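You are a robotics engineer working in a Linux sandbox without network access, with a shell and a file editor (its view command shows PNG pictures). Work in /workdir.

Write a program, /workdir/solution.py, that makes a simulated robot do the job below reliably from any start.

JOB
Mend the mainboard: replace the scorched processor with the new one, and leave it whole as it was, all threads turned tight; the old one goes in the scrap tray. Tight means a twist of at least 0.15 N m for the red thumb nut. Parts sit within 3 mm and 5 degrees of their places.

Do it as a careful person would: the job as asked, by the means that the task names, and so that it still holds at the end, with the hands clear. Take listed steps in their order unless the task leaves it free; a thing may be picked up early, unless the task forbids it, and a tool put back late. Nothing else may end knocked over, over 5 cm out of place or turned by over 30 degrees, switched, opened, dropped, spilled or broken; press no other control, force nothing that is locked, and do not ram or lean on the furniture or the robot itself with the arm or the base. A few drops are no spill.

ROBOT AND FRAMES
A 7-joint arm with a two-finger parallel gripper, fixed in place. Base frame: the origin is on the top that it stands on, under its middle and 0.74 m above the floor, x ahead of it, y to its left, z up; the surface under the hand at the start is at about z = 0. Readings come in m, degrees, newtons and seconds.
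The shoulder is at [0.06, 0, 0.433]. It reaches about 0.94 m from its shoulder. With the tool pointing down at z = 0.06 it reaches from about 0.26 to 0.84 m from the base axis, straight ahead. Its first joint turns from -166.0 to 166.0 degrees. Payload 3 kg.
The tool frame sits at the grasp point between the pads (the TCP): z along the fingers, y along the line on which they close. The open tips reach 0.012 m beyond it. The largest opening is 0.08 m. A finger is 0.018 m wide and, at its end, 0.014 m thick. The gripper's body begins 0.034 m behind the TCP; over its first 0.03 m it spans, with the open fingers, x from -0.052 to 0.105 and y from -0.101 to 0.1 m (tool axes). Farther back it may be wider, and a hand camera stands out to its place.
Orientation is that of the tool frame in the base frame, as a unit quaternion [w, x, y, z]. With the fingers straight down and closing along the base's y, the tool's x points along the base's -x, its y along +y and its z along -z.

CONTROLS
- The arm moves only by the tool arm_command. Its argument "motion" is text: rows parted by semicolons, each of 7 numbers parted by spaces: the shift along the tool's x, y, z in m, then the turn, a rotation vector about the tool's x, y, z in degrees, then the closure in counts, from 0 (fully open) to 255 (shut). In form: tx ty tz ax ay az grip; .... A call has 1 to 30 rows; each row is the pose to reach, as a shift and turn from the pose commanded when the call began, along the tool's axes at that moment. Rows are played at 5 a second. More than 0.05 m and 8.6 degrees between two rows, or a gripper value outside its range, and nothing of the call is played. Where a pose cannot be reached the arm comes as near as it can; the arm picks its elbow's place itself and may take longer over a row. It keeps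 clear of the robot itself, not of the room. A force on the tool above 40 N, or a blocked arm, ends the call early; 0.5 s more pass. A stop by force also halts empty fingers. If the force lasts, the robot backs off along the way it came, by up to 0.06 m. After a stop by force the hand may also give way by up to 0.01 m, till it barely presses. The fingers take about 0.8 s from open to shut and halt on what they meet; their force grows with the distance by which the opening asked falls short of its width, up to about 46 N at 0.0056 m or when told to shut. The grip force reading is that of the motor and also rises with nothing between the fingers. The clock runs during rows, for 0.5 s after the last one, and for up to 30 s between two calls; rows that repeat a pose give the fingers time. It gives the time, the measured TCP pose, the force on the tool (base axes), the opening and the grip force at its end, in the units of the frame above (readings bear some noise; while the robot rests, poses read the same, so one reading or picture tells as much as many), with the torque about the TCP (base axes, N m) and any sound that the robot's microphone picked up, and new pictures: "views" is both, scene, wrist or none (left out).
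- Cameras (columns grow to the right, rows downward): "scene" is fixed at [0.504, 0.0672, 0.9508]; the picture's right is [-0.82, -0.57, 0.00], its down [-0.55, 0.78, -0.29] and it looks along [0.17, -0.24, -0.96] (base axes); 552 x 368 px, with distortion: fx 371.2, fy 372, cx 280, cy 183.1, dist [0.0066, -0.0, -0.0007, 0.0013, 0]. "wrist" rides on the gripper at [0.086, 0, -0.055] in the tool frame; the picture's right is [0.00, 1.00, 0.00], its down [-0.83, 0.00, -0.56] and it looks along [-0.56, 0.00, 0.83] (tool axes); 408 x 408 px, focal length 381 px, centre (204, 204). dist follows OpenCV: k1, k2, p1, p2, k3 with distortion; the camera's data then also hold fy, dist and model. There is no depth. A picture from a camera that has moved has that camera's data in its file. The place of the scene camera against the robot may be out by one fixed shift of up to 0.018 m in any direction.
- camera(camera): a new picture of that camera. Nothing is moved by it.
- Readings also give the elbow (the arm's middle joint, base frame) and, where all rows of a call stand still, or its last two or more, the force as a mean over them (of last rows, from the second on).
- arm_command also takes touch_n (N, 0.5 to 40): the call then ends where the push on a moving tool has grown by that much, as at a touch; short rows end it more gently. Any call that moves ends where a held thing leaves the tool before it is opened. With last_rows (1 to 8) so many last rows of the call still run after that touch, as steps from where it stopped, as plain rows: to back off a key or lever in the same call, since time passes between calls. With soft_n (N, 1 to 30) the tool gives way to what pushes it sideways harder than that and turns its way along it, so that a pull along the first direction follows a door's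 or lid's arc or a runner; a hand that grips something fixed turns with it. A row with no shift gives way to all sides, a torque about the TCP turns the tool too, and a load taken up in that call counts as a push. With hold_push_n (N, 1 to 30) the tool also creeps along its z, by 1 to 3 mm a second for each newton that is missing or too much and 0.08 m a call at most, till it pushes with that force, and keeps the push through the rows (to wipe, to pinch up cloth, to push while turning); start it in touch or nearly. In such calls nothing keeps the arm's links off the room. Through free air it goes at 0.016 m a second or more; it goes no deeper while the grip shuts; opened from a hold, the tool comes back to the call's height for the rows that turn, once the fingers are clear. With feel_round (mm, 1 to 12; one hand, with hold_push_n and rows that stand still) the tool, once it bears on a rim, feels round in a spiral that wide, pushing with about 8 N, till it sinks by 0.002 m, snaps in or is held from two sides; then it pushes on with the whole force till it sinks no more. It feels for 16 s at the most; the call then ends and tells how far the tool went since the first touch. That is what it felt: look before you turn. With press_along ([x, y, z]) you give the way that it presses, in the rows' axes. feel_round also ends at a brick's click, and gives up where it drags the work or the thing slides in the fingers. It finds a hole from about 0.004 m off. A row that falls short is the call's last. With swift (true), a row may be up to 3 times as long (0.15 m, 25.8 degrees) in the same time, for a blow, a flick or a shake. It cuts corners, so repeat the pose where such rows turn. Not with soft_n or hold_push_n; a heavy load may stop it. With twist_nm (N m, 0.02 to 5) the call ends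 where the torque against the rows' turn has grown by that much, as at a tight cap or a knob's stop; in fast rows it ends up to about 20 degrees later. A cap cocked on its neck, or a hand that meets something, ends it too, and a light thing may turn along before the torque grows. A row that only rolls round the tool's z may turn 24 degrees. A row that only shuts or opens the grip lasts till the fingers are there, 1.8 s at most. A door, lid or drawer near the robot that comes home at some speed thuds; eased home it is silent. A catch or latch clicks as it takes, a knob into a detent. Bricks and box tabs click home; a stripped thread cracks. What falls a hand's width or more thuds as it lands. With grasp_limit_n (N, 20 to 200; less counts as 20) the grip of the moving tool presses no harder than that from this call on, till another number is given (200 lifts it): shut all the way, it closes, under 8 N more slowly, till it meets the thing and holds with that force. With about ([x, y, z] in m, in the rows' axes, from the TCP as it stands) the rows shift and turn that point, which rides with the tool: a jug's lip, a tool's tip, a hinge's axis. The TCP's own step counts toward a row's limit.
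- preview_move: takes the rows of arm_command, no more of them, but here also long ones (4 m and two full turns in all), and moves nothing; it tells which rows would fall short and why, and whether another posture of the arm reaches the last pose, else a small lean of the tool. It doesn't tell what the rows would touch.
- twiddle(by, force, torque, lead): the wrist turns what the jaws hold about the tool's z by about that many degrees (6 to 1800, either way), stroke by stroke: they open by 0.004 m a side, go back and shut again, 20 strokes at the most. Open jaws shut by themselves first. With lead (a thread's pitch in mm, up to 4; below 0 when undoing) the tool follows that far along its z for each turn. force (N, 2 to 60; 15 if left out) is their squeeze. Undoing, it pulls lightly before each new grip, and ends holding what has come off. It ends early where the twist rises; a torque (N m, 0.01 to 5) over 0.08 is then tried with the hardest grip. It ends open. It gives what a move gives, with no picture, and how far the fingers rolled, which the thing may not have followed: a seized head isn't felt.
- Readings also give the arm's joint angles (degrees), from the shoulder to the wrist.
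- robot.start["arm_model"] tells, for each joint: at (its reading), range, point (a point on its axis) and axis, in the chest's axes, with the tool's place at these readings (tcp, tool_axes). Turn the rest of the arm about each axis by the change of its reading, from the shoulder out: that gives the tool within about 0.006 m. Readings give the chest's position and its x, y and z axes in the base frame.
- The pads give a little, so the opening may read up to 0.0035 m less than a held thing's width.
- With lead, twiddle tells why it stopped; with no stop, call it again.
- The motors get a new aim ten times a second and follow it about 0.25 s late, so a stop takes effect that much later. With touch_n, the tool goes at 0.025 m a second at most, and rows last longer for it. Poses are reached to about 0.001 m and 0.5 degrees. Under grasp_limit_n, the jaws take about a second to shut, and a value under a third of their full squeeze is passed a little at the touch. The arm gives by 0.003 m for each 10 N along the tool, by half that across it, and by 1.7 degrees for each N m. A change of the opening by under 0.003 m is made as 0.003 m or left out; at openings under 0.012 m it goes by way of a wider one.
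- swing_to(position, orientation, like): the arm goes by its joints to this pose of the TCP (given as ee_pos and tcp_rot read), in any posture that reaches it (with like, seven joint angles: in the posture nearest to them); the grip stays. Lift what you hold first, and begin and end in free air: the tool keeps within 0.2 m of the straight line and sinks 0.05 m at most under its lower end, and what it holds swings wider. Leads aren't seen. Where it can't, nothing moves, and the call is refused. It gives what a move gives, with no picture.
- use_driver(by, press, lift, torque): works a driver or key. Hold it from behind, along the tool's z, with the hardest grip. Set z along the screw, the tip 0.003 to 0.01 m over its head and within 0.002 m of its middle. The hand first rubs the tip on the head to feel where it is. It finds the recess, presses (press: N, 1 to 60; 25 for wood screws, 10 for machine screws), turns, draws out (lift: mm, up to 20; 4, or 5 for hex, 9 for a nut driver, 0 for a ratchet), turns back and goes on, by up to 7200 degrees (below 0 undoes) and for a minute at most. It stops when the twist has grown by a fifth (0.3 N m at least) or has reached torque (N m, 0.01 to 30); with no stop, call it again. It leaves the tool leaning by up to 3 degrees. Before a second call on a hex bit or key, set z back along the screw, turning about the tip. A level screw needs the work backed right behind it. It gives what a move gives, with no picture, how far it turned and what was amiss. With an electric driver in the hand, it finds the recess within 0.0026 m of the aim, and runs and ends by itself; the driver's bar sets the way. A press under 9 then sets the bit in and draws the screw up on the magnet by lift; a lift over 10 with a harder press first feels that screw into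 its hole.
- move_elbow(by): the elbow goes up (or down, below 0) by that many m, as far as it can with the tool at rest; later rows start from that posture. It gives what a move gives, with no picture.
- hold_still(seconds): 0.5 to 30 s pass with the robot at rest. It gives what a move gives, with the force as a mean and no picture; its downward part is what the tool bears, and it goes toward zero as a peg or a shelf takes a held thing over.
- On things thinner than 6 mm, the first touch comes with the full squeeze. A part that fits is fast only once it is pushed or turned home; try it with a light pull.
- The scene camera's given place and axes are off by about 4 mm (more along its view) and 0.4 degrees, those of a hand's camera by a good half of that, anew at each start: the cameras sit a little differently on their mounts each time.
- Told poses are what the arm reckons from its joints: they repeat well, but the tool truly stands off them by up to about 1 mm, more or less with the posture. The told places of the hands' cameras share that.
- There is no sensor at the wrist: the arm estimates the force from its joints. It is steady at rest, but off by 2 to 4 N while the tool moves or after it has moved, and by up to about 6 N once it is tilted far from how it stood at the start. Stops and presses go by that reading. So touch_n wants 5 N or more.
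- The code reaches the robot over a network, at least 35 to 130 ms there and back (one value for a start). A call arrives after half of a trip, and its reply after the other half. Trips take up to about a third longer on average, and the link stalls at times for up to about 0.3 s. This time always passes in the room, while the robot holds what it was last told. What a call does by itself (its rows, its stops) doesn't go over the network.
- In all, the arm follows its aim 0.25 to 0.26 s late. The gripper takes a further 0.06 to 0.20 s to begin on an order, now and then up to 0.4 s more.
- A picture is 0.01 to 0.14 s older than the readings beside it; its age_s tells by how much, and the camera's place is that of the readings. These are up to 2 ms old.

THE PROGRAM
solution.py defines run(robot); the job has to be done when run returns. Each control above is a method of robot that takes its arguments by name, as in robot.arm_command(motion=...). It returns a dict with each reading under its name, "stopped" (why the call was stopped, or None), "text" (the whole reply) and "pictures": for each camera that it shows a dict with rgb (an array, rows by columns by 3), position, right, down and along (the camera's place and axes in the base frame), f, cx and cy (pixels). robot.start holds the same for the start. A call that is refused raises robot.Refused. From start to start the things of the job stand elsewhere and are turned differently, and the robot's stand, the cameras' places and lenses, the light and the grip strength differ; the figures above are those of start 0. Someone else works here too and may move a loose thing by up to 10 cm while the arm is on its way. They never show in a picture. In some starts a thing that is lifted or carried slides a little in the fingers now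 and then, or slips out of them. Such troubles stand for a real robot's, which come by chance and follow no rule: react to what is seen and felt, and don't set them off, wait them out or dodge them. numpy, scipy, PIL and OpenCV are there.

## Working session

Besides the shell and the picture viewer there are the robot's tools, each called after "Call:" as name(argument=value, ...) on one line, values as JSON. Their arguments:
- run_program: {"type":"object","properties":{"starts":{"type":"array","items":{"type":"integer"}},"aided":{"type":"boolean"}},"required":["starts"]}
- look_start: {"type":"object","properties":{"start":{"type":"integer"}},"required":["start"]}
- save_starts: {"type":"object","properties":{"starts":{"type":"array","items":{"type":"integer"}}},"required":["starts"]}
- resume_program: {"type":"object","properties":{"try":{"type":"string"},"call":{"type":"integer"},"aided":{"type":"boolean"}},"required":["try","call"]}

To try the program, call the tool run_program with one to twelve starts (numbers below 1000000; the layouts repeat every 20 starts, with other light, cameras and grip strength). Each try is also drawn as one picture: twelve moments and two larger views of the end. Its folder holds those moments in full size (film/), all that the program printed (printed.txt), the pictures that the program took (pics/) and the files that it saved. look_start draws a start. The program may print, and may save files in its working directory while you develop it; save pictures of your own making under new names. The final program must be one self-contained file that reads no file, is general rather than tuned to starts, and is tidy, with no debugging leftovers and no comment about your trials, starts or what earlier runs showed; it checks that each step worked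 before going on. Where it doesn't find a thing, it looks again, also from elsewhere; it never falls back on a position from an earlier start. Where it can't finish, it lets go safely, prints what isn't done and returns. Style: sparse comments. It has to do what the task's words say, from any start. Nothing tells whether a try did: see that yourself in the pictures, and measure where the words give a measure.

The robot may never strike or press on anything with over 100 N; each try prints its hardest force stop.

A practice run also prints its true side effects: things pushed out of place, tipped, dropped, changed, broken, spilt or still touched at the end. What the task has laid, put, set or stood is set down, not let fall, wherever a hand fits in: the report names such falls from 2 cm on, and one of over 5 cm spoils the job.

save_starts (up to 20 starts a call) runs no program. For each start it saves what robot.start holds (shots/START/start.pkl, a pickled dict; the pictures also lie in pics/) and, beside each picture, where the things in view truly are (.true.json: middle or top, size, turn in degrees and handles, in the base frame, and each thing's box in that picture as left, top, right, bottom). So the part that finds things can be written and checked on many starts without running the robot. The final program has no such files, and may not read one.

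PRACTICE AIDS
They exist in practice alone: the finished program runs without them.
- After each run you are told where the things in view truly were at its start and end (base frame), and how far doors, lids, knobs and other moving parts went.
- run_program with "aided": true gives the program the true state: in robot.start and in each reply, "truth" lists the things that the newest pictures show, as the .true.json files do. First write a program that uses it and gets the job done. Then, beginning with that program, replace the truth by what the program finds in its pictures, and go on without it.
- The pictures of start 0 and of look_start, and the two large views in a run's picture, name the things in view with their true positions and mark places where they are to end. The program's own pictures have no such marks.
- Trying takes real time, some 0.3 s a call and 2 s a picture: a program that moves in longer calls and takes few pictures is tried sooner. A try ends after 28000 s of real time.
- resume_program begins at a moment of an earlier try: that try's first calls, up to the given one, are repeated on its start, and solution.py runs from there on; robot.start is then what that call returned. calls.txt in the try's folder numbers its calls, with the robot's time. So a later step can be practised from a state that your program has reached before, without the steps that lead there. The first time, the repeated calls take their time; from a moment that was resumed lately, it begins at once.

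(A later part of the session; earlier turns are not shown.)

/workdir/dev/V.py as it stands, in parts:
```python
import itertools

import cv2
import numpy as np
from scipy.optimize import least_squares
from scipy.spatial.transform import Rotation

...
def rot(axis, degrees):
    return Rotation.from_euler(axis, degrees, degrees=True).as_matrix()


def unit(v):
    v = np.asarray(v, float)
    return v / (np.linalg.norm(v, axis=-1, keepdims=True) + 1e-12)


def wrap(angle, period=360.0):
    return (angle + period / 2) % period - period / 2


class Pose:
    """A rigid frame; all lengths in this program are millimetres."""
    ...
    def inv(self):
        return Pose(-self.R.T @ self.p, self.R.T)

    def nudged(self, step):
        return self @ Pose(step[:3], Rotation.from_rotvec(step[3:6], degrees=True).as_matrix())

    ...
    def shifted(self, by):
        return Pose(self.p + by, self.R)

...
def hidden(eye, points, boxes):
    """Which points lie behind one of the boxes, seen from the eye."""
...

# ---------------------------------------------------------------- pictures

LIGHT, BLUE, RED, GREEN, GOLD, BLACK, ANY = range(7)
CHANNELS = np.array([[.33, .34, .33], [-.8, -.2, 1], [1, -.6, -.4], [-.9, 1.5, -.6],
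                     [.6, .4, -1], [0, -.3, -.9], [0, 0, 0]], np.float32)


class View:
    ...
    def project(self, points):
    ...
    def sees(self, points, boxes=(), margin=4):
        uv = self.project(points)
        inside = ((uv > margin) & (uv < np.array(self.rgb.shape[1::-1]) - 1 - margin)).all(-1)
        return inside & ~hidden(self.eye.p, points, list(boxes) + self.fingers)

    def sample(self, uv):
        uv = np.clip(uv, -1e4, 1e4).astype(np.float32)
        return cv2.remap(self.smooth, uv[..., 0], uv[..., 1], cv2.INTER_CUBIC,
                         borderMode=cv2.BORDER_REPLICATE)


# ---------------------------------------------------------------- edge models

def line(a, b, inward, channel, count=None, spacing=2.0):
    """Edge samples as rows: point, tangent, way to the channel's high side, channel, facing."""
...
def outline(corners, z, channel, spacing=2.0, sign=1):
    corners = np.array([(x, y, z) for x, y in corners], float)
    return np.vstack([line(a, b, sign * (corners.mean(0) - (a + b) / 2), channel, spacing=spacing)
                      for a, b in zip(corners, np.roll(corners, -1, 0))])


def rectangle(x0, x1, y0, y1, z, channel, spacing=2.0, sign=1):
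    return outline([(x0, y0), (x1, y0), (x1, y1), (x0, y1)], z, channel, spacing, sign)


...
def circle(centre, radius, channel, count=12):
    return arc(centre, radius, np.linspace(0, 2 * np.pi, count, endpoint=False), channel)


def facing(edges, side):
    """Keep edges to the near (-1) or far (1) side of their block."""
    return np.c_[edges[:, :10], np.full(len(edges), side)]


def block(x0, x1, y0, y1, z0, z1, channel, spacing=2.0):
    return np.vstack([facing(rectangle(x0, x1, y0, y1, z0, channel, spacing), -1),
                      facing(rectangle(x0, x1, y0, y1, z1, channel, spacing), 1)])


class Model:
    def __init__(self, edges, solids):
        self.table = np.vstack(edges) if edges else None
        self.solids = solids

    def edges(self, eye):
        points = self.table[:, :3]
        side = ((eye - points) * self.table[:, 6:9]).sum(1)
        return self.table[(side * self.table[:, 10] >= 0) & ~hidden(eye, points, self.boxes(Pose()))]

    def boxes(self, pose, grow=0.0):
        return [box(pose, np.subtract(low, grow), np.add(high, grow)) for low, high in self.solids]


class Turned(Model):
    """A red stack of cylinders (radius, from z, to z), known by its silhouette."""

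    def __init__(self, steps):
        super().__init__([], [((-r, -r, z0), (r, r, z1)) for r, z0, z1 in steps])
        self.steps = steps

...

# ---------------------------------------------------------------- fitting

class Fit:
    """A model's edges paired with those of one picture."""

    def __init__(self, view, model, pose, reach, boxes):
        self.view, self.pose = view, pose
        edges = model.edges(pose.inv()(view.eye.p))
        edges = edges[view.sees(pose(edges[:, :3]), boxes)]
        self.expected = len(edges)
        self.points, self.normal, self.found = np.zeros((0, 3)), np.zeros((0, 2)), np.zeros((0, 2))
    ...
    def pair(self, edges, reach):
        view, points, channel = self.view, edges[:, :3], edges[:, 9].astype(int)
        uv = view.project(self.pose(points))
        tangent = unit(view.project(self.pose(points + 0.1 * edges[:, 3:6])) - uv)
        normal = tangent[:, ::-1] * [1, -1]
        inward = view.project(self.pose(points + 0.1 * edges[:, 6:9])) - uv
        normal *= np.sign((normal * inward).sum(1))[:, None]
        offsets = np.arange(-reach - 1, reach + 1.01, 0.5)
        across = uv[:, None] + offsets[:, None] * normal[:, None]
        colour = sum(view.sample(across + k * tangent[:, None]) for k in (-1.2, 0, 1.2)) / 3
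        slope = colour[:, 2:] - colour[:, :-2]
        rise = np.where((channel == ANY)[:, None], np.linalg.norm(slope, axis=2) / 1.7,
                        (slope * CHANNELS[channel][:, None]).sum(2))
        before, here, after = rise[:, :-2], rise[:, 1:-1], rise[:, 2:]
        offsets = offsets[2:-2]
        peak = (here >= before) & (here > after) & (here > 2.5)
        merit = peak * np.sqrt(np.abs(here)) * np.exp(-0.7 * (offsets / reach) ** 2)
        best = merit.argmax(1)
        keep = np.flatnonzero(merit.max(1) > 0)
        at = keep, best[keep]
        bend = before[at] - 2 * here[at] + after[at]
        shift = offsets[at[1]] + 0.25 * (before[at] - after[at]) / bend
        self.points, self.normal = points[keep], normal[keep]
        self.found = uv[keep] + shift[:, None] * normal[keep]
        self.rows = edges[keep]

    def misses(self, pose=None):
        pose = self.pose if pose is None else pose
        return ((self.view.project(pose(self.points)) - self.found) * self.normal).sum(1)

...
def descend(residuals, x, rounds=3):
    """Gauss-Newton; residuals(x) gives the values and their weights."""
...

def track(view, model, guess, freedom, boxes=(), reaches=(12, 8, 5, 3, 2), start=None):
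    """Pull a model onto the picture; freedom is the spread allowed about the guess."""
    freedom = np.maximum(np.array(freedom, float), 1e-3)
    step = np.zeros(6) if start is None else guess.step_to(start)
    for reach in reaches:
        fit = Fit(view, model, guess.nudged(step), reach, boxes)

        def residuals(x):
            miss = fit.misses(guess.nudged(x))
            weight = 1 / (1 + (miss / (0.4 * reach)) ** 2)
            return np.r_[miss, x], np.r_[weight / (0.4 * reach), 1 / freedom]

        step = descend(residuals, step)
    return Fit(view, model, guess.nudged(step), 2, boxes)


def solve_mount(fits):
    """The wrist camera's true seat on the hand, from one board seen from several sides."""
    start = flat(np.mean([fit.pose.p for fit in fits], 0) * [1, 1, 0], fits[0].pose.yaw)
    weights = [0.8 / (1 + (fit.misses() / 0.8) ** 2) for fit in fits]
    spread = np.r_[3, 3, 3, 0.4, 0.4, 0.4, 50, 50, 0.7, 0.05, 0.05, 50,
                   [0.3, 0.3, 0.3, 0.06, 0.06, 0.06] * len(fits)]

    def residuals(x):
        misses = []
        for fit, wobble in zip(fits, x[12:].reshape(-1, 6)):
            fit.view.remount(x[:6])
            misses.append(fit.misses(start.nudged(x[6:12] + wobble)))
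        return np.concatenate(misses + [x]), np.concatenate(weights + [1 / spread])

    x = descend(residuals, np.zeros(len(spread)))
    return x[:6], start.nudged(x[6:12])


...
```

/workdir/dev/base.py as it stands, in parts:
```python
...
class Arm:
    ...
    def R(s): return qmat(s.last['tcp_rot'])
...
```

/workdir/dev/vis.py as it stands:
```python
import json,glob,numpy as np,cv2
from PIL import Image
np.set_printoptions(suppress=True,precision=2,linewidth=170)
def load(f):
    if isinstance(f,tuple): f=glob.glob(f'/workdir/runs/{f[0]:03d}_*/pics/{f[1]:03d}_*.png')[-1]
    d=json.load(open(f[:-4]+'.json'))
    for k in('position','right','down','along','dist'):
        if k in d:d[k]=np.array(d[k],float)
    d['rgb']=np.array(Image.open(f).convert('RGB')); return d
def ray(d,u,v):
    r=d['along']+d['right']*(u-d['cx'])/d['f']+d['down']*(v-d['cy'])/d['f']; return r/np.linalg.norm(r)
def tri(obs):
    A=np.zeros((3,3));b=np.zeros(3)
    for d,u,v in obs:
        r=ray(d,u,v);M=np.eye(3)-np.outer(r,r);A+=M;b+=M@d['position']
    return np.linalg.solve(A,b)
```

View /workdir/pics/m.png

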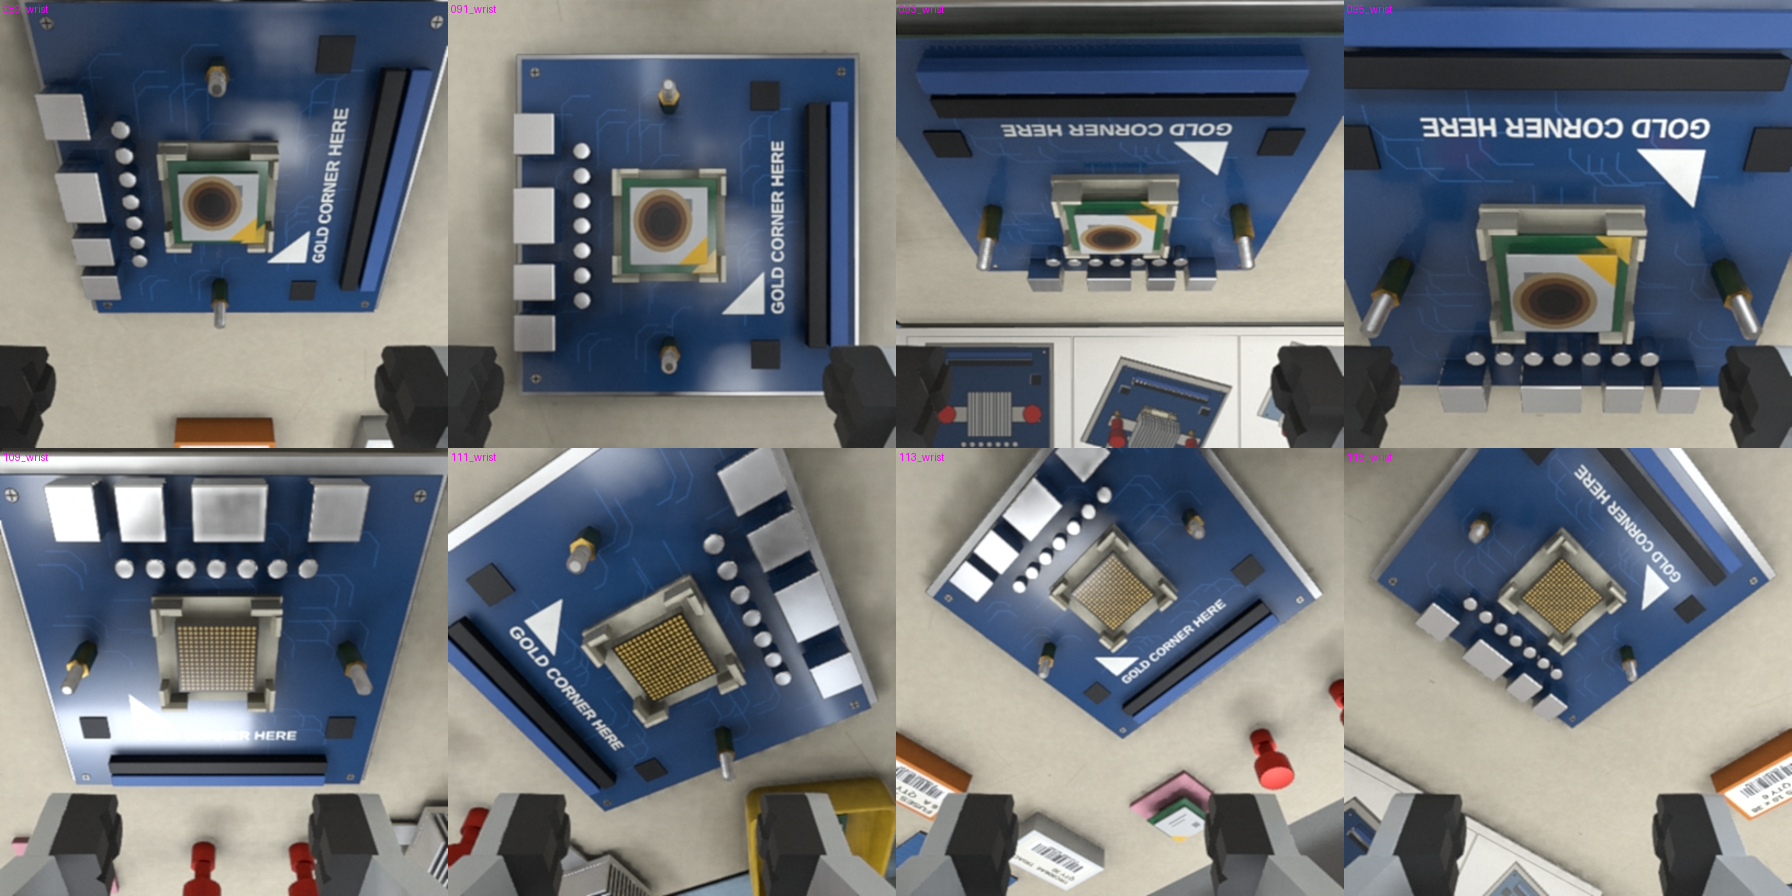

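```bash
cd /workdir && grep -v "^ *$" runs/010_start14/printed.txt | cut -c1-200 | tail -62; sed -n '/^def run/,$p' runs/010_start14/solution.py
```

```text
jaws 0.031 |t 606.5 p [ 479.7 -252.6   74.1] err [ 0.1 -0.1  0.1] e [-80.   0.  -0.] F [-1.0, 0.1, 0.7] T [0.17, -0.19, 0.03] w 0.0308 0.1 | mean force: [-0.86, 0.38, 0.62]
back |t 608.6 p [ 480.1 -252.8   74.7] err [ 0.5 -0.3  0.7] e [100.6   0.1  -0.1] F [0.5, -0.1, -0.3] T [0.23, 0.01, -0.09] w 0.0308 0.1 | 
go |t 609.4 p [ 480.  -252.6   74.6] err [ 0.4 -0.1  0.9] e [100.   0.  -0.] F [0.6, 0.0, -0.3] T [0.18, -0.07, -0.07] w 0.0308 0.0 | 
jaws 0 |t 611.2 p [ 479.8 -252.6   74.6] err [ 0.2 -0.1  0.9] e [100.    0.2  -0. ] F [0.7, 0.1, -0.2] T [0.23, -0.08, -0.08] w 0.0209 24.3 | mean force: [0.54, 0.05, -0.12]
fwd{'twist_nm': 0.2} |t 614.3 p [ 479.5 -252.1   73.8] err [-0.1  0.4  0.1] e [-80.    0.2  -0. ] F [0.1, 0.5, 0.3] T [0.2, -0.16, -0.02] w 0.0209 24.3 | 
jaws 0.031 |t 615.4 p [ 479.5 -252.1   73.8] err [-0.1  0.4  0.1] e [-80.2   0.2  -0. ] F [0.3, 0.3, 0.1] T [0.19, -0.11, -0.04] w 0.0311 0.1 | mean force: [-0.05, 0.28, 0.28]
back |t 617.6 p [ 479.4 -252.9   73.9] err [-0.2 -0.4  0.2] e [100.6   0.5  -0. ] F [-0.1, 1.3, 1.6] T [0.04, -0.09, -0.07] w 0.0311 0.0 | 
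go |t 618.4 p [ 479.5 -252.9   73.9] err [-0.1 -0.4  0.6] e [100.2   0.5  -0. ] F [-0.3, 1.1, 1.4] T [0.04, -0.12, 0.05] w 0.0311 0.0 | 
jaws 0 |t 619.9 p [ 479.6 -252.9   73.9] err [ 0.  -0.4  0.6] e [100.2   0.5  -0. ] F [-0.3, 1.0, 1.4] T [0.06, -0.12, 0.06] w 0.0209 27.4 | mean force: [-0.19, 1.11, 1.36]
fwd{'twist_nm': 0.2} |t 622.0 p [ 479.6 -252.1   73.4] err [0.  0.4 0.1] e [-80.5   0.2   0.1] F [-3.0, 1.5, 1.6] T [0.13, -0.16, 0.02] w 0.0209 27.8 | 
jaws 0.031 |t 623.0 p [ 479.6 -252.5   73.6] err [0.  0.  0.3] e [-80.    0.3   0.2] F [-0.6, 0.4, 0.2] T [0.15, -0.1, -0.02] w 0.0308 0.1 | mean force: [-0.91, 0.6, 0.28]
back |t 625.1 p [ 480.2 -252.4   73.9] err [0.6 0.1 0.6] e [100.5   0.1  -0.2] F [-0.1, -0.2, 0.6] T [0.04, -0.13, -0.03] w 0.0308 0.1 | 
go |t 625.9 p [ 480.  -252.4   73.8] err [0.4 0.1 0.8] e [99.9  0.2 -0. ] F [0.0, 0.3, 0.2] T [0.08, -0.11, 0.01] w 0.0308 0.0 | 
jaws 0 |t 627.5 p [ 479.6 -252.6   73.4] err [ 0.  -0.1  0.4] e [99.9  0.2 -0. ] F [-0.5, 0.1, 0.4] T [0.12, -0.13, -0.04] w 0.0209 28.1 | mean force: [-0.36, 0.17, 0.37]
fwd{'twist_nm': 0.2} |t 629.6 p [ 479.6 -252.5   73. ] err [0. 0. 0.] e [-80.3   0.2  -0. ] F [-0.2, -0.2, 0.6] T [0.23, -0.03, -0.01] w 0.0209 28.0 | 
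    T finned cooler [0.53, -0.253, 0.04] 180.0 0 [0.027, 0.054]
    T red thumb nut [0.539, -0.101, 0.019] -9.0 0 [0.0, 0.038]
    T red thumb nut [0.479, -0.252, 0.051] 92.0 0 [0.032, 0.07]
jaws 0.031 |t 630.6 p [ 479.5 -252.6   73. ] err [-0.1 -0.1  0. ] e [-80.   0.  -0.] F [-0.3, 0.4, 0.5] T [0.23, -0.04, 0.0] w 0.0308 0.1 | mean force: [-0.15, 0.51, 0.46]
back |t 632.8 p [ 480.1 -252.3   73.2] err [0.5 0.2 0.2] e [100.6   0.3  -0.4] F [0.5, 0.9, 0.2] T [-0.01, 0.0, 0.06] w 0.0308 0.1 | 
go |t 633.5 p [ 479.8 -252.8   73.3] err [ 0.2 -0.3  0.7] e [99.8  0.2 -0.3] F [0.1, 0.4, 0.4] T [0.15, -0.1, 0.04] w 0.0308 0.0 | 
jaws 0 |t 634.9 p [ 479.7 -252.9   73.3] err [ 0.1 -0.4  0.7] e [99.8  0.1 -0.2] F [-0.3, 0.4, 0.3] T [0.14, -0.1, 0.03] w 0.0209 27.6 | mean force: [-0.18, 0.4, 0.39]
fwd{'twist_nm': 0.25, 'grasp_limit_n': 200} |t 636.6 p [ 479.5 -252.9   73.2] err [-0.1 -0.4  0.6] e [70.   0.2 -0.1] F [0.2, 1.9, 0.7] T [0.06, -0.08, -0.07] w 0.0207 40.7 | 
fwd{'twist_nm': 0.25, 'grasp_limit_n': 200} |t 638.4 p [ 479.3 -252.8   73.1] err [-0.3 -0.3  0.5] e [40.1  0.1  0.1] F [-0.6, 1.4, 0.9] T [0.01, -0.01, -0.09] w 0.0207 41.1 | 
fwd{'twist_nm': 0.25, 'grasp_limit_n': 200} |t 640.5 p [ 479.3 -252.6   73.1] err [-0.3 -0.1  0.5] e [10.   0.2  0.2] F [-0.4, -0.4, 0.8] T [0.25, -0.02, -0.05] w 0.0207 40.9 | 
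fwd{'twist_nm': 0.25, 'grasp_limit_n': 200} |t 642.4 p [ 479.3 -252.4   73. ] err [-0.3  0.1  0.4] e [-20.    0.2   0. ] F [-1.3, -0.6, 0.8] T [0.16, -0.14, 0.13] w 0.0207 41.3 | 
fwd{'twist_nm': 0.25, 'grasp_limit_n': 200} |t 644.4 p [ 479.4 -252.3   72.9] err [-0.2  0.2  0.3] e [-50.1   0.2   0.2] F [0.0, 1.3, -0.1] T [0.07, -0.05, -0.01] w 0.0207 40.8 | 
fwd{'twist_nm': 0.25, 'grasp_limit_n': 200} |t 646.2 p [ 479.5 -252.2   72.9] err [-0.1  0.3  0.3] e [-79.9   0.1   0.1] F [-0.8, 1.0, 0.2] T [-0.03, -0.18, 0.03] w 0.0207 41.6 | 
    T finned cooler [0.53, -0.253, 0.04] 180.0 0 [0.027, 0.054]
    T red thumb nut [0.539, -0.101, 0.019] -9.0 0 [0.0, 0.038]
    T red thumb nut [0.479, -0.252, 0.051] -88.0 0 [0.032, 0.07]
jaws 0.031 |t 647.2 p [ 479.8 -252.    73. ] err [0.2 0.5 0.4] e [-79.9   0.2  -0. ] F [-1.2, 0.6, 0.2] T [-0.05, -0.18, 0.04] w 0.0308 0.1 | mean force: [-1.14, 0.58, 0.25]
back |t 649.5 p [ 479.4 -253.    73.3] err [-0.2 -0.5  0.7] e [100.6  -0.   -0.2] F [-0.6, 0.6, -0.5] T [0.09, -0.14, 0.03] w 0.0308 0.1 | 
go |t 650.2 p [ 479.6 -252.7   73.3] err [ 0.  -0.2  1. ] e [100.2  -0.1   0.1] F [-0.5, 1.4, -0.3] T [0.05, -0.1, 0.03] w 0.0308 0.0 | 
jaws 0 |t 651.2 p [ 479.6 -252.7   73.3] err [ 0.  -0.2  1. ] e [100.1  -0.2   0. ] F [-0.6, 1.4, -0.4] T [0.03, -0.1, 0.03] w 0.0207 42.7 | mean force: [-0.58, 1.38, -0.24]
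fwd{'twist_nm': 0.25, 'grasp_limit_n': 200} |t 652.9 p [ 479.5 -252.7   73.2] err [-0.1 -0.2  0.9] e [70.   0.2  0. ] F [0.1, 0.7, 1.1] T [0.05, -0.09, -0.12] w 0.0207 42.3 | 
fwd{'twist_nm': 0.25, 'grasp_limit_n': 200} |t 655.5 p [ 479.5 -252.7   73.2] err [-0.1 -0.2  0.9] e [39.9  0.   0.1] F [-0.7, -0.1, 0.7] T [0.14, -0.22, 0.06] w 0.0207 42.0 | 
fwd{'twist_nm': 0.25, 'grasp_limit_n': 200} |t 657.2 p [ 479.4 -252.6   73.1] err [-0.2 -0.1  0.8] e [10.2  0.1  0.1] F [0.5, 0.8, 0.2] T [0.16, 0.09, -0.08] w 0.0207 42.3 | 
fwd{'twist_nm': 0.25, 'grasp_limit_n': 200} |t 659.0 p [ 479.5 -252.5   73. ] err [-0.1  0.   0.7] e [-19.9   0.1   0. ] F [-0.3, 1.5, 0.6] T [-0.01, -0.12, 0.01] w 0.0207 41.8 | 
fwd{'twist_nm': 0.25, 'grasp_limit_n': 200} |t 660.7 p [ 479.7 -252.4   72.9] err [0.1 0.1 0.6] e [-50.1   0.   -0.1] F [-0.8, 1.1, 1.3] T [0.14, -0.15, -0.03] w 0.0207 41.7 | 
fwd{'twist_nm': 0.25, 'grasp_limit_n': 200} |t 662.5 p [ 479.7 -252.4   72.9] err [0.1 0.1 0.6] e [-67.8   0.    0.2] F [-1.3, 0.0, 0.5] T [0.07, -0.28, -0.09] w 0.0207 42.2 | stopped in row 5: the to
    T finned cooler [0.53, -0.253, 0.04] 180.0 0 [0.027, 0.054]
    T red thumb nut [0.539, -0.101, 0.019] -9.0 0 [0.0, 0.038]
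    T red thumb nut [0.479, -0.252, 0.051] 104.0 0 [0.032, 0.07]
more |t 663.9 p [ 479.8 -252.4   72.9] err [0.1 0.  0. ] e [-71.3   0.   -0. ] F [-1.5, 0.0, 1.2] T [0.11, -0.26, 0.03] w 0.0207 42.1 | 
more |t 665.2 p [ 479.8 -252.4   72.9] err [0.1 0.  0. ] e [-75.3   0.    0.2] F [0.1, 0.5, 1.1] T [0.15, -0.04, 0.21] w 0.0207 42.0 | 
more |t 666.6 p [ 479.8 -252.4   72.9] err [0.1 0.  0. ] e [-79.1   0.    0.2] F [-0.7, 0.9, 1.1] T [-0.09, -0.14, 0.25] w 0.0207 41.5 | 
more |t 668.0 p [ 479.7 -252.1   72.9] err [0.  0.3 0. ] e [-82.8   0.    0.2] F [-0.9, -0.4, 0.0] T [0.22, -0.19, 0.27] w 0.0207 41.8 | 
more |t 669.3 p [ 479.7 -252.1   72.9] err [0.  0.3 0. ] e [-87.    0.    0.2] F [-0.8, -0.9, 0.3] T [0.33, -0.21, 0.15] w 0.0205 41.5 | 
more |t 670.7 p [ 479.7 -252.    73.1] err [0.  0.4 0.2] e [-91.3  -0.    0.2] F [-0.7, -1.0, 0.9] T [0.3, -0.08, 0.08] w 0.0205 42.2 | 
more |t 672.0 p [ 479.8 -252.    73.1] err [0.1 0.4 0.2] e [-95.2  -0.    0.2] F [-0.4, -0.6, 0.3] T [0.11, -0.04, 0.37] w 0.0207 42.1 | 
more |t 673.4 p [ 479.8 -252.3   73.1] err [0.1 0.1 0.2] e [-99.1   0.   -0. ] F [0.1, 1.6, 0.7] T [-0.02, -0.13, 0.35] w 0.0207 42.1 | 
more |t 674.7 p [ 479.7 -252.6   73.1] err [ 0.  -0.2  0.2] e [-103.3   -0.     0.2] F [-0.5, 1.6, 0.7] T [0.15, -0.04, 0.18] w 0.0205 42.1 | 
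more |t 676.1 p [ 479.8 -252.5   73.2] err [ 0.1 -0.1  0.3] e [-107.4    0.    -0. ] F [-0.8, 0.3, 0.6] T [0.12, 0.01, 0.11] w 0.0205 42.2 | 
more |t 677.4 p [ 479.7 -252.7   73.3] err [ 0.  -0.3  0.4] e [-111.2   -0.1    0.1] F [-0.5, 0.8, 0.6] T [0.15, 0.01, 0.16] w 0.0207 42.5 | 
more |t 678.8 p [ 479.7 -252.6   73.3] err [ 0.  -0.2  0.4] e [-115.    -0.     0.2] F [0.2, 0.1, 1.0] T [-0.03, -0.01, 0.28] w 0.0207 42.1 | 
jaws 0.031 |t 679.9 p [ 479.7 -252.6   73.2] err [ 0.  -0.2  0.3] e [-115.6   -0.1    0.1] F [0.3, 0.2, 0.8] T [-0.01, -0.01, 0.01] w 0.0308 0.0 | mean force: [0.28, 0.18, 0.82]
    T processor [0.625, -0.085, 0.018] 180.0 0 [0.015, 0.02]
    T finned cooler [0.53, -0.253, 0.04] -180.0 0 [0.026, 0.054]
    T red thumb nut [0.539, -0.101, 0.019] -9.0 0 [0.0, 0.038]
    T red thumb nut [0.479, -0.252, 0.051] 92.0 0 [0.032, 0.07]
    T mainboard [0.529, -0.244, 0.02] -180.0 0 [0.0, 0.041]
def run(robot):
    a=Arm(robot,0)
    X,Y=0.5298,-0.2528
    a.go([X,Y,0.046],down())
    a.jaws(0,grasp_limit_n=30)
    a.go([X,Y,0.062],step=0.003)
    a.go([X,Y,0.11])
    a.go([0.39,-0.12,0.11])
    a.go([0.39,-0.12,0.03])
    a.go([0.39,-0.12,0.012],step=0.001,touch_n=5)
    a.jaws(0.08)
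    a.go([0.39,-0.12,0.09])
    a.grip=counts(0.046)
    a.go([X,Y,0.09],down(-90))
    a.fine([X,Y,0.042])
    a.go(a.cp+[0,0,-0.022],step=0.001,touch_n=5)
    a.pic()
    a.go(a.cp+[0,0,0.002])
    a.jaws(0,grasp_limit_n=20)
    a.go(a.cp+[0,0,0.012],step=0.002)
    for dx,dy in((0,0),(0,0.001),(0.001,0),(0,-0.002)):
        a.fine([X+dx,Y+dy,0.042])
        a.pic()
        a.go(a.cp+[0,0,-0.02],step=0.001,touch_n=5)
        a.pic(); show(a.truth,['scorched processor','mainboard'])
        a.go(a.cp+[0,0,0.010],step=0.002)
    a.fine([X,Y,0.042])
    a.go(a.cp+[0,0,-0.02],step=0.001,touch_n=5)
    a.jaws(0.046)
    a.go([X,Y,0.09])
    a.pic(); show(a.truth,['scorched processor','mainboard'])
    a.grip=0
    a.go([0.39,-0.12,0.09],down())
    a.fine([0.39,-0.12,0.020])
    a.jaws(0,grasp_limit_n=30)
    a.go([0.39,-0.12,0.09])
    a.go([X,Y,0.09])
    a.fine([X,Y,0.063])
    a.go(a.cp+[0,0,-0.022],step=0.001,touch_n=5)
    a.jaws(0.08)
    a.go([X,Y,0.1])
    a.grip=counts(0.04)
    a.go([0.4795,-0.1003,0.1])
    a.fine([0.4793,-0.1003,0.0365])
    a.jaws(0,grasp_limit_n=30)
    a.go([0.48,-0.1,0.1])
    a.go([X-0.05,Y,0.1])
    for dy in(0.003,0.002,0.001,0):
        a.fine([X-0.05,Y+dy,0.082])
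        a.go(a.cp+[0,0,-0.015],step=0.001,touch_n=5)
    a.pic(); show(a.truth,['red thumb nut'])
    o=counts(0.031)
    a.turn(-80)
    for i in range(22):
        a.jaws(0.031)
        a.play([[0,0,0,0,0,-22.5*k,o] for k in range(1,9)],'back')
        a.go([a.cp[0],a.cp[1],max(0.0685,a.cp[2]-0.00035)])
        a.jaws(0)
        if i<10:
            r=a.play([[0,0,0,0,0,22.5*k,255] for k in range(1,9)],'fwd',twist_nm=0.2)
        else:
            for j in range(6):
                r=a.play([[0,0,0,0,0,5*k,255] for k in range(1,7)],'fwd',twist_nm=0.25,grasp_limit_n=200)
                if r['stopped']: break
        if i>8: a.pic(); show(a.truth,['red thumb nut','finned cooler'])
        if r['stopped']: break
    for j in range(12):
        r=a.play([[0,0,0,0,0,1*k,255] for k in range(1,5)],'more')
    a.jaws(0.031)
    a.pic(); show(a.truth)
    print('\n'*3000)
```

```bash
mkdir -p /workdir/src && cd /workdir/src && python - <<'E'
s=open('../dev/v_core.py').read()
s=s.replace("import itertools\n\n","").replace("from scipy.optimize import least_squares\n","")
i=s.index("# ---------------------------------------------------------------- pictures")
j=s.index("# ---------------------------------------------------------------- edge models")
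k=s.index("# ---------------------------------------------------------------- fitting")
open('a_geometry.py','w').write(s[:i])
open('b_pictures.py','w').write(s[i:j])
open('c_edges.py','w').write(s[j:k])
open('e_fitting.py','w').write(s[k:])
E
python - <<'E'
import re
p='/workdir/src/b_pictures.py'; s=open(p).read()
s=s.replace('''[0, 0, 0]], np.float32)
''','''[0, 0, 0]], np.float32)
HUES = {BLUE: (215, 25, 0.42), RED: (0, 13, 0.5), GREEN: (145, 40, 0.22), GOLD: (46, 13, 0.55)}
''')
s=s[:s.index("    def sample(self, uv):")]+'''    def sample(self, uv, image=None):
        uv = np.clip(uv, -1e4, 1e4).astype(np.float32)
        return cv2.remap(self.smooth if image is None else image, uv[..., 0], uv[..., 1],
                         cv2.INTER_CUBIC if image is None else cv2.INTER_LINEAR,
                         borderMode=cv2.BORDER_REPLICATE)

    def colours(self, points):
        return self.sample(self.project(points)[None])[0]

    def paint(self, channel):
        """Where the picture has a part's colour; for LIGHT, where it is ribbed like bare fins."""
        hue, saturation, value = cv2.split(cv2.cvtColor(self.smooth, cv2.COLOR_RGB2HSV))
        if channel == LIGHT:
            grey = np.log(value + 20)
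            ribs = np.abs(grey - cv2.GaussianBlur(grey, (0, 0), 2))
            return np.clip(10 * ribs, 0, 1) * (saturation < 0.3)
        middle, spread, least = HUES[channel]
        return np.float32((np.abs(wrap(hue - middle)) < spread) & (saturation > least) & (value > 25))


def grid(centre, half, cell):
    steps = np.arange(-half, half + cell / 2, cell)
    x, y = np.meshgrid(steps, steps)
    return np.stack([x, y, 0 * x], -1) + centre


'''
s=s.replace('''        return inside & ~hidden(self.eye.p, points, list(boxes) + self.fingers)''','''        behind = hidden(self.eye.p, np.reshape(points, (-1, 3)), list(boxes) + self.fingers)
        return inside & ~behind.reshape(inside.shape)''')
open(p,'w').write(s)
p='/workdir/src/c_edges.py'; s=open(p).read()
s=s.replace('''class Model:
    def __init__(self, edges, solids):
        self.table = np.vstack(edges) if edges else None
        self.solids = solids
''','''class Model:
    """A part's edges and solid boxes, with the patch of colour that gives it away."""

    def __init__(self, edges, solids, colour, middle, radius, period):
        self.table = np.vstack(edges) if edges else None
        self.solids, self.period = solids, period
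        self.colour, self.middle, self.radius = colour, np.array(middle, float), radius
''')
s=s.replace('''    def __init__(self, steps):
        super().__init__([], [((-r, -r, z0), (r, r, z1)) for r, z0, z1 in steps])
''','''    def __init__(self, steps, **looks):
        super().__init__([], [((-r, -r, z0), (r, r, z1)) for r, z0, z1 in steps], RED, **looks)
''')
open(p,'w').write(s)
p='/workdir/src/e_fitting.py'; s=open(p).read()
a=s.index("def track("); b=s.index("def solve_mount")
s=s[:a]+'''def track(views, model, guess, freedom, boxes=(), reach=12, frame=None):
    """Pull a model onto the pictures; freedom is the spread allowed along the frame's axes."""
    freedom = np.maximum(np.array(freedom, float), 1e-3)
    frame = frame or guess
    inner, step = frame.inv() @ guess, np.zeros(6)
    for reach in np.geomspace(reach, 2, 5):
        fits = [Fit(view, model, frame.nudged(step) @ inner, reach, boxes) for view in views]

        def residuals(x):
            pose = frame.nudged(x) @ inner
            miss = np.concatenate([fit.misses(pose) for fit in fits])
            weight = 1 / (1 + (miss / (0.4 * reach)) ** 2)
            return np.r_[miss, x], np.r_[weight / (0.4 * reach), 1 / freedom]

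        step = descend(residuals, step)
    return Fit(views[-1], model, frame.nudged(step) @ inner, 2, boxes)


def patches(view, model, z, count):
    """Middles of the likeliest patches of a part's colour, taken to lie at height z."""
    axis = view.eye.R[:, 2]
    distance = (z - view.eye.p[2]) / axis[2]
    cell = max(model.radius / 6, distance / 300)
    points = grid(view.eye.p + distance * axis, distance, cell)
    paint = view.sample(view.project(points), view.paint(model.colour)) * view.sees(points)
    spread = 0.7 * model.radius / cell
    merit = cv2.GaussianBlur(paint, (0, 0), spread) - cv2.GaussianBlur(paint, (0, 0), 2 * spread)
    peak = (merit == cv2.dilate(merit, np.ones((9, 9)))) & (merit > 0.01)
    return points[peak][np.argsort(-merit[peak])[:count]]


def scan(view, model, middle, lean, boxes):
    """The place and turn near a patch at which the model's edges stand out best."""
    grain = max(1.4, model.radius / 24)
    pixels = max(1.0, 0.5 * grain * view.focal[0] / np.linalg.norm(middle - view.eye.p))
    image = cv2.GaussianBlur(view.rgb, (0, 0), 0.7 * pixels)
    shifts = grid(0, 7 * grain, grain).reshape(-1, 1, 3)
    best = -np.inf, None
    for yaw in np.arange(0, 360 if lean else model.period, np.degrees(grain / model.radius)):
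        pose = Pose(middle, rot('z', yaw) @ rot('y', lean)) @ Pose(-model.middle)
        edges = visible_edges(view, model, pose, boxes)
        edges = edges[::len(edges) // 120 + 1]
        if len(edges) < 15:
            continue
        uv = view.project(pose(edges[:, :3]) + shifts)
        across = pixels * edge_normals(view, pose, edges)
        slope = view.sample(uv + across, image) - view.sample(uv - across, image)
        merit = np.tanh(contrast(slope, edges) / 15).sum(1) / (len(edges) + 10)
        if merit.max() > best[0]:
            best = merit.max(), pose.shifted(shifts[merit.argmax(), 0])
    return best[1]


def search(view, model, level=0.0, boxes=(), lean=0.0, count=4):
    """Fits of a part that rests at about that level, anywhere in the picture, best first."""
    z = level + (model.radius if lean else model.middle[2])
    poses = [scan(view, model, middle, lean, boxes) for middle in patches(view, model, z, count)]
    fits = [track([view], model, pose, (5, 5, 0.5, 0, 0, 5), boxes, 4, Pose(pose.p))
            for pose in poses if pose]
    return sorted(fits, key=lambda fit: -fit.score)


'''+s[b:]
a=s.index("class Fit:"); b=s.index("        offsets = np.arange(-reach")
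s=s[:a]+'''def visible_edges(view, model, pose, boxes):
    edges = model.edges(pose.inv()(view.eye.p))
    return edges[view.sees(pose(edges[:, :3]), boxes)]


def edge_normals(view, pose, edges):
    points = edges[:, :3]
    uv = view.project(pose(points))
    normal = unit(view.project(pose(points + 0.1 * edges[:, 3:6])) - uv)[:, ::-1] * [1, -1]
    inward = view.project(pose(points + 0.1 * edges[:, 6:9])) - uv
    return normal * np.sign((normal * inward).sum(1))[:, None]


def contrast(slope, edges):
    channel = edges[:, 9].astype(int)
    return np.where(channel == ANY, np.linalg.norm(slope, axis=-1) / 1.7,
                    (slope * CHANNELS[channel]).sum(-1))


class Fit:
    """A model's edges paired with those of one picture."""

    def __init__(self, view, model, pose, reach, boxes):
        self.view, self.pose = view, pose
        edges = visible_edges(view, model, pose, boxes)
        self.expected = len(edges)
        self.points, self.normal, self.found = np.zeros((0, 3)), np.zeros((0, 2)), np.zeros((0, 2))
        if len(edges):
            self.pair(edges, reach)

    def pair(self, edges, reach):
        view, points = self.view, edges[:, :3]
        uv, normal = view.project(self.pose(points)), edge_normals(view, self.pose, edges)
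        tangent = normal[:, ::-1] * [1, -1]
'''+s[b:]
s=s.replace('''        across = uv[:, None] + offsets[:, None] * normal[:, None]
        colour = sum(view.sample(across + k * tangent[:, None]) for k in (-1.2, 0, 1.2)) / 3
        slope = colour[:, 2:] - colour[:, :-2]
        rise = np.where((channel == ANY)[:, None], np.linalg.norm(slope, axis=2) / 1.7,
                        (slope * CHANNELS[channel][:, None]).sum(2))
''','''        across = uv + offsets[:, None, None] * normal
        colour = sum(view.sample(across + k * tangent) for k in (-1.2, 0, 1.2)) / 3
        rise = contrast(colour[2:] - colour[:-2], edges).T
''')
open(p,'w').write(s)
E
cat > d_models.py <<'E'
# ---------------------------------------------------------------- the parts

def board_model():
    ports = [(-44, -28), (-15, 7), (15, 29), (35, 49)]
    edges = [rectangle(-70, 70, -62, 78, 13.6, BLUE, 4),
             outline([(37.4, 40), (37.4, 21.75), (19.2, 40)], 13.6, LIGHT, 1.5),
             facing(line((-50, 57, 13.6), (50, 57, 13.6), (0, 1, 0), BLACK, 24), -1),
             facing(line((-50, 57, 20.1), (50, 57, 20.1), (0, 1, 0), BLACK, 24), 1)]
    edges += [block(x - 6, x + 6, 34.2, 46.2, 13.6, 15.2, BLACK, 1.5) for x in (-54, 54)]
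    edges += [circle((x, -35, 21.7), 3.07, LIGHT, 10) for x in range(-30, 31, 10)]
    edges += [rectangle(a, b, -60.8, -45, 25.6, LIGHT, 2.5) for a, b in ports]
    solids = [((a, -60.8, 13), (b, -45, 25.5)) for a, b in ports]
    solids += [((-50, 57, 13), (50, 72, 20)), ((-24, -24, 13), (24, 24, 27)),
               ((46, -4, 13), (54, 4, 41)), ((-54, -4, 13), (-46, 4, 41))]
    return Model(edges, solids, BLUE, middle=(0, 8, 13.6), radius=70, period=360)


def cooler_model():
    top, strap, side = 27.24, 4.72, 26.0
    edges = []
    for s in (-1, 1):
        edges += [line((x, -side, top), (x, side, top), (s, 0, 0), LIGHT, 3)
                  for x in 4.22 * np.arange(-6, 7) - s * 0.82]
        edges += [facing(line((s * 60, -9, z), (s * 60, 9, z), (-s, 0, 0), ANY, 14), face)
                  for z, face in ((4.6, -1), (strap, 1))]
        edges += [facing(circle((s * 50, 0, z), 3.35, ANY, 20), face)
                  for z, face in ((5.5, -1), (4.07, 1))]
        for t in (-1, 1):
            edges += [line((s * 27, t * 9.08, strap), (s * 60, t * 9.08, strap), (0, -t, 0), ANY, 18),
                      line((s * side, t * side, strap), (s * side, t * side, top), (0, -t, 0), ANY, 12),
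                      line((s * side, t * 10, strap), (s * side, t * side, strap), (0, 0, 1), ANY, 8)]
    return Model(edges, [((-25.5, -25.5, 4), (25.5, 25.5, 27)), ((-59, -8.5, 3), (59, 8.5, 3.9))],
                 LIGHT, middle=(0, 0, top), radius=28, period=180)


def tray_model():
    sides = [((s, -0.75, 1), (s, 0.75, 1)) for s in (-1, 1)]
    sides += [((-0.8, s, 1), (0.8, s, 1)) for s in (-1, 1)]
    edges = [facing(line(np.multiply(a, size), np.multiply(b, size), -np.add(a, b) * [1, 1, 0],
                         GOLD, 20), face)
             for size, face in (((43.84, 36.2, 0), -1), ((44.8, 37.4, 22), 1)) for a, b in sides]
    return Model(edges, [], GOLD, middle=(0, 0, 11), radius=42, period=180)


BOARD, COOLER, TRAY = board_model(), cooler_model(), tray_model()
NUT = Turned([(7.04, -0.25, 10.3), (4, 10.3, 25.3), (10.62, 25.3, 37.35)],
             middle=(0, 0, 24), radius=11, period=1)
CHIP = Model([block(-18.75, 18.75, -18.75, 18.75, 0.46, 1.74, GREEN, 1.5),
              rectangle(-15.08, 15.08, -15.08, 15.08, 4.92, ANY, 1.2)],
             [((-15, -15, 1), (15, 15, 4.9)), ((-18.5, -18.5, 0.6), (18.5, 18.5, 1.6))],
             GREEN, middle=(0, 0, 2), radius=21, period=90)


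E
cat > /workdir/dev/build.sh <<'E'
cd /workdir; cat src/[a-e]_*.py > dev/V.py; cat src/[a-y]_*.py > dev/S.py
E
sh /workdir/dev/build.sh; cd /workdir/dev; cat > t2.py <<'E'
import V as S,time,json
from V import *
from data import *
for s in range(20):
    f=f'/workdir/shots/{s}/pics/000_scene.png'; v=View(load(f)); T={t['name']:t for t in json.load(open(f[:-4]+'.true.json'))['things'] if 'centre' in t}
    t=time.time(); out=[]
    for M,n,l in((BOARD,'finned cooler',0),(TRAY,'scrap tray',0)):
        F=search(v,M,l,count=6 if M is BOARD else 2); c=np.array(T[n]['centre'])*1e3
        out.append(' '.join(f'{f.score:.2f}/{np.linalg.norm((f.pose.p-c)[:2]):.0f}/{f.pose.yaw:.0f}' for f in F[:3]))
    print(s,T['mainboard']['foot_top_z'],' | '.join(out),round(time.time()-t,1))
E
python t2.py
```

```text
0 [0.0, 0.041] 0.90/7/0 0.44/503/88 0.38/408/-179 | 0.95/7/22 0.14/546/49 5.3
1 [0.0, 0.041] 0.47/47/-180 0.33/431/43 0.28/424/1 | 0.94/20/87 0.13/466/29 5.3Traceback (most recent call last):
  File "/workdir/dev/t2.py", line 8, in <module>
    F=search(v,M,l,count=6 if M is BOARD else 2); c=np.array(T[n]['centre'])*1e3
                                                             ~^^^
KeyError: 'scrap tray'
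```

```bash
cd /workdir && python - <<'E'
p='/workdir/src/e_fitting.py'; s=open(p).read()
s=s.replace('''    spread = 0.7 * model.radius / cell
''','''    spread = 0.7 * model.radius / cell
    disc = cv2.getStructuringElement(cv2.MORPH_ELLIPSE, (2 * round(1.3 * spread) + 1,) * 2)
    paint = cv2.morphologyEx(paint, cv2.MORPH_CLOSE, disc)
''').replace("cell = max(model.radius / 6, distance / 300)","cell = max(model.radius / 12, distance / 250)")
open(p,'w').write(s)
E
sh dev/build.sh; cd dev; sed -i "s/        F=search/        if n not in T: continue\n        F=search/" t2.py; python t2.py
```

```text
0 [0.0, 0.041] 0.91/7/0 0.44/503/88 0.37/262/-67 | 0.95/7/22 0.18/501/47 5.4
1 [0.0, 0.041] 0.93/20/0 0.39/246/-56 0.33/418/-86 | 0.94/20/87 0.13/478/25 5.4Traceback (most recent call last):
  File "/workdir/dev/t2.py", line 11, in <module>
    print(s,T['mainboard']['foot_top_z'],' | '.join(out),round(time.time()-t,1))
            ~^^^^^^^^^^^^^
KeyError: 'mainboard'
```

```bash
cd /workdir/dev; python - <<'E'
import json
for s in (2,5):
  for c in ('scene','wrist'):
    print(s,c,[t['name'] for t in json.load(open(f'/workdir/shots/{s}/pics/000_{c}.true.json'))['things']])
E
sed -i "s/T\['mainboard'\]\['foot_top_z'\]/T['finned cooler']['foot_top_z']/" t2.py; python t2.py
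```

```text
2 scene ['processor', 'finned cooler', 'red thumb nut', 'red thumb nut', 'scrap tray', 'dimmer cover', 'orange relay', 'leaflet', 'ring choke', 'cartridge fuse', 'leaflet', 'triac module', 'cross screwdriver', 'fuse rest', 'screw rack', 'cartridge fuse']
2 wrist ['processor', 'finned cooler', 'red thumb nut', 'red thumb nut', 'scrap tray', 'dimmer cover', 'orange relay', 'leaflet', 'ring choke', 'cartridge fuse', 'leaflet', 'triac module', 'cross screwdriver', 'fuse rest', 'screw rack', 'cartridge fuse']
5 scene ['processor', 'finned cooler', 'red thumb nut', 'red thumb nut', 'scrap tray', 'dimmer cover', 'orange relay', 'leaflet', 'ring choke', 'cartridge fuse', 'triac module', 'leaflet', 'cross screwdriver', 'fuse rest', 'cartridge fuse', 'screw rack']
5 wrist ['processor', 'finned cooler', 'red thumb nut', 'red thumb nut', 'scrap tray', 'dimmer cover', 'orange relay', 'leaflet', 'ring choke', 'cartridge fuse', 'triac module', 'leaflet', 'cross screwdriver', 'fuse rest', 'cartridge fuse', 'screw rack']
0 [0.027, 0.054] 0.91/7/0 0.44/503/88 0.37/262/-67 | 0.95/7/22 0.18/501/47 5.2
1 [0.027, 0.054] 0.93/20/0 0.39/246/-56 0.33/418/-86 | 0.94/20/87 0.13/478/25 5.4
2 [0.027, 0.054] 0.88/5/-0 0.37/413/177 0.22/513/158 4.1
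3 [0.027, 0.054] 0.93/6/0 0.23/393/180 0.21/511/161 | 0.87/7/2 0.27/597/121 3.9
4 [0.027, 0.054] 0.25/386/179 0.20/505/16 0.13/608/-132 2.6
5 [0.027, 0.054] 0.90/13/0 0.29/419/-123 0.28/817/-152 4.7
6 [0.027, 0.054] 0.87/14/0 0.35/783/-49 0.30/427/78 3.6
7 [0.027, 0.054] 0.27/518/70 0.24/360/57 0.21/611/-180 2.5
8 [0.027, 0.054] 0.96/17/-0 0.49/422/-1 0.36/423/-17 | 0.94/18/1 0.22/474/22 5.0
9 [0.027, 0.054] 0.94/16/0 0.33/417/-123 0.31/433/107 4.8
10 [0.027, 0.054] 0.96/9/-0 0.29/459/-57 0.22/362/179 | 0.94/9/54 0.09/517/18 3.8
11 [0.027, 0.054] 0.92/15/0 0.32/995/-93 0.20/523/152 3.9
12 [0.027, 0.054] 0.92/4/0 0.38/449/-37 0.34/285/82 | 0.94/3/15 0.11/546/21 5.8
13 [0.027, 0.054] 0.85/7/0 0.23/631/177 0.20/526/173 | 0.94/8/53 0.22/596/122 4.7
14 [0.027, 0.054] 0.96/12/0 0.38/801/50 0.31/423/36 5.2
15 [0.027, 0.054] 0.48/32/2 0.24/370/104 0.20/485/153 | 0.94/14/7 0.31/516/91 4.1
16 [0.027, 0.054] 0.95/12/0 0.30/415/-74 0.29/283/-105 | 0.94/12/57 5.5
17 [0.027, 0.054] 0.42/28/180 0.29/518/69 0.22/370/179 3.5
18 [0.027, 0.054] 0.96/20/0 0.27/476/78 0.11/360/82 | 0.94/18/27 0.23/687/6 3.3
19 [0.027, 0.054] 0.94/13/-0 0.33/436/132 0.25/541/78 4.4
```

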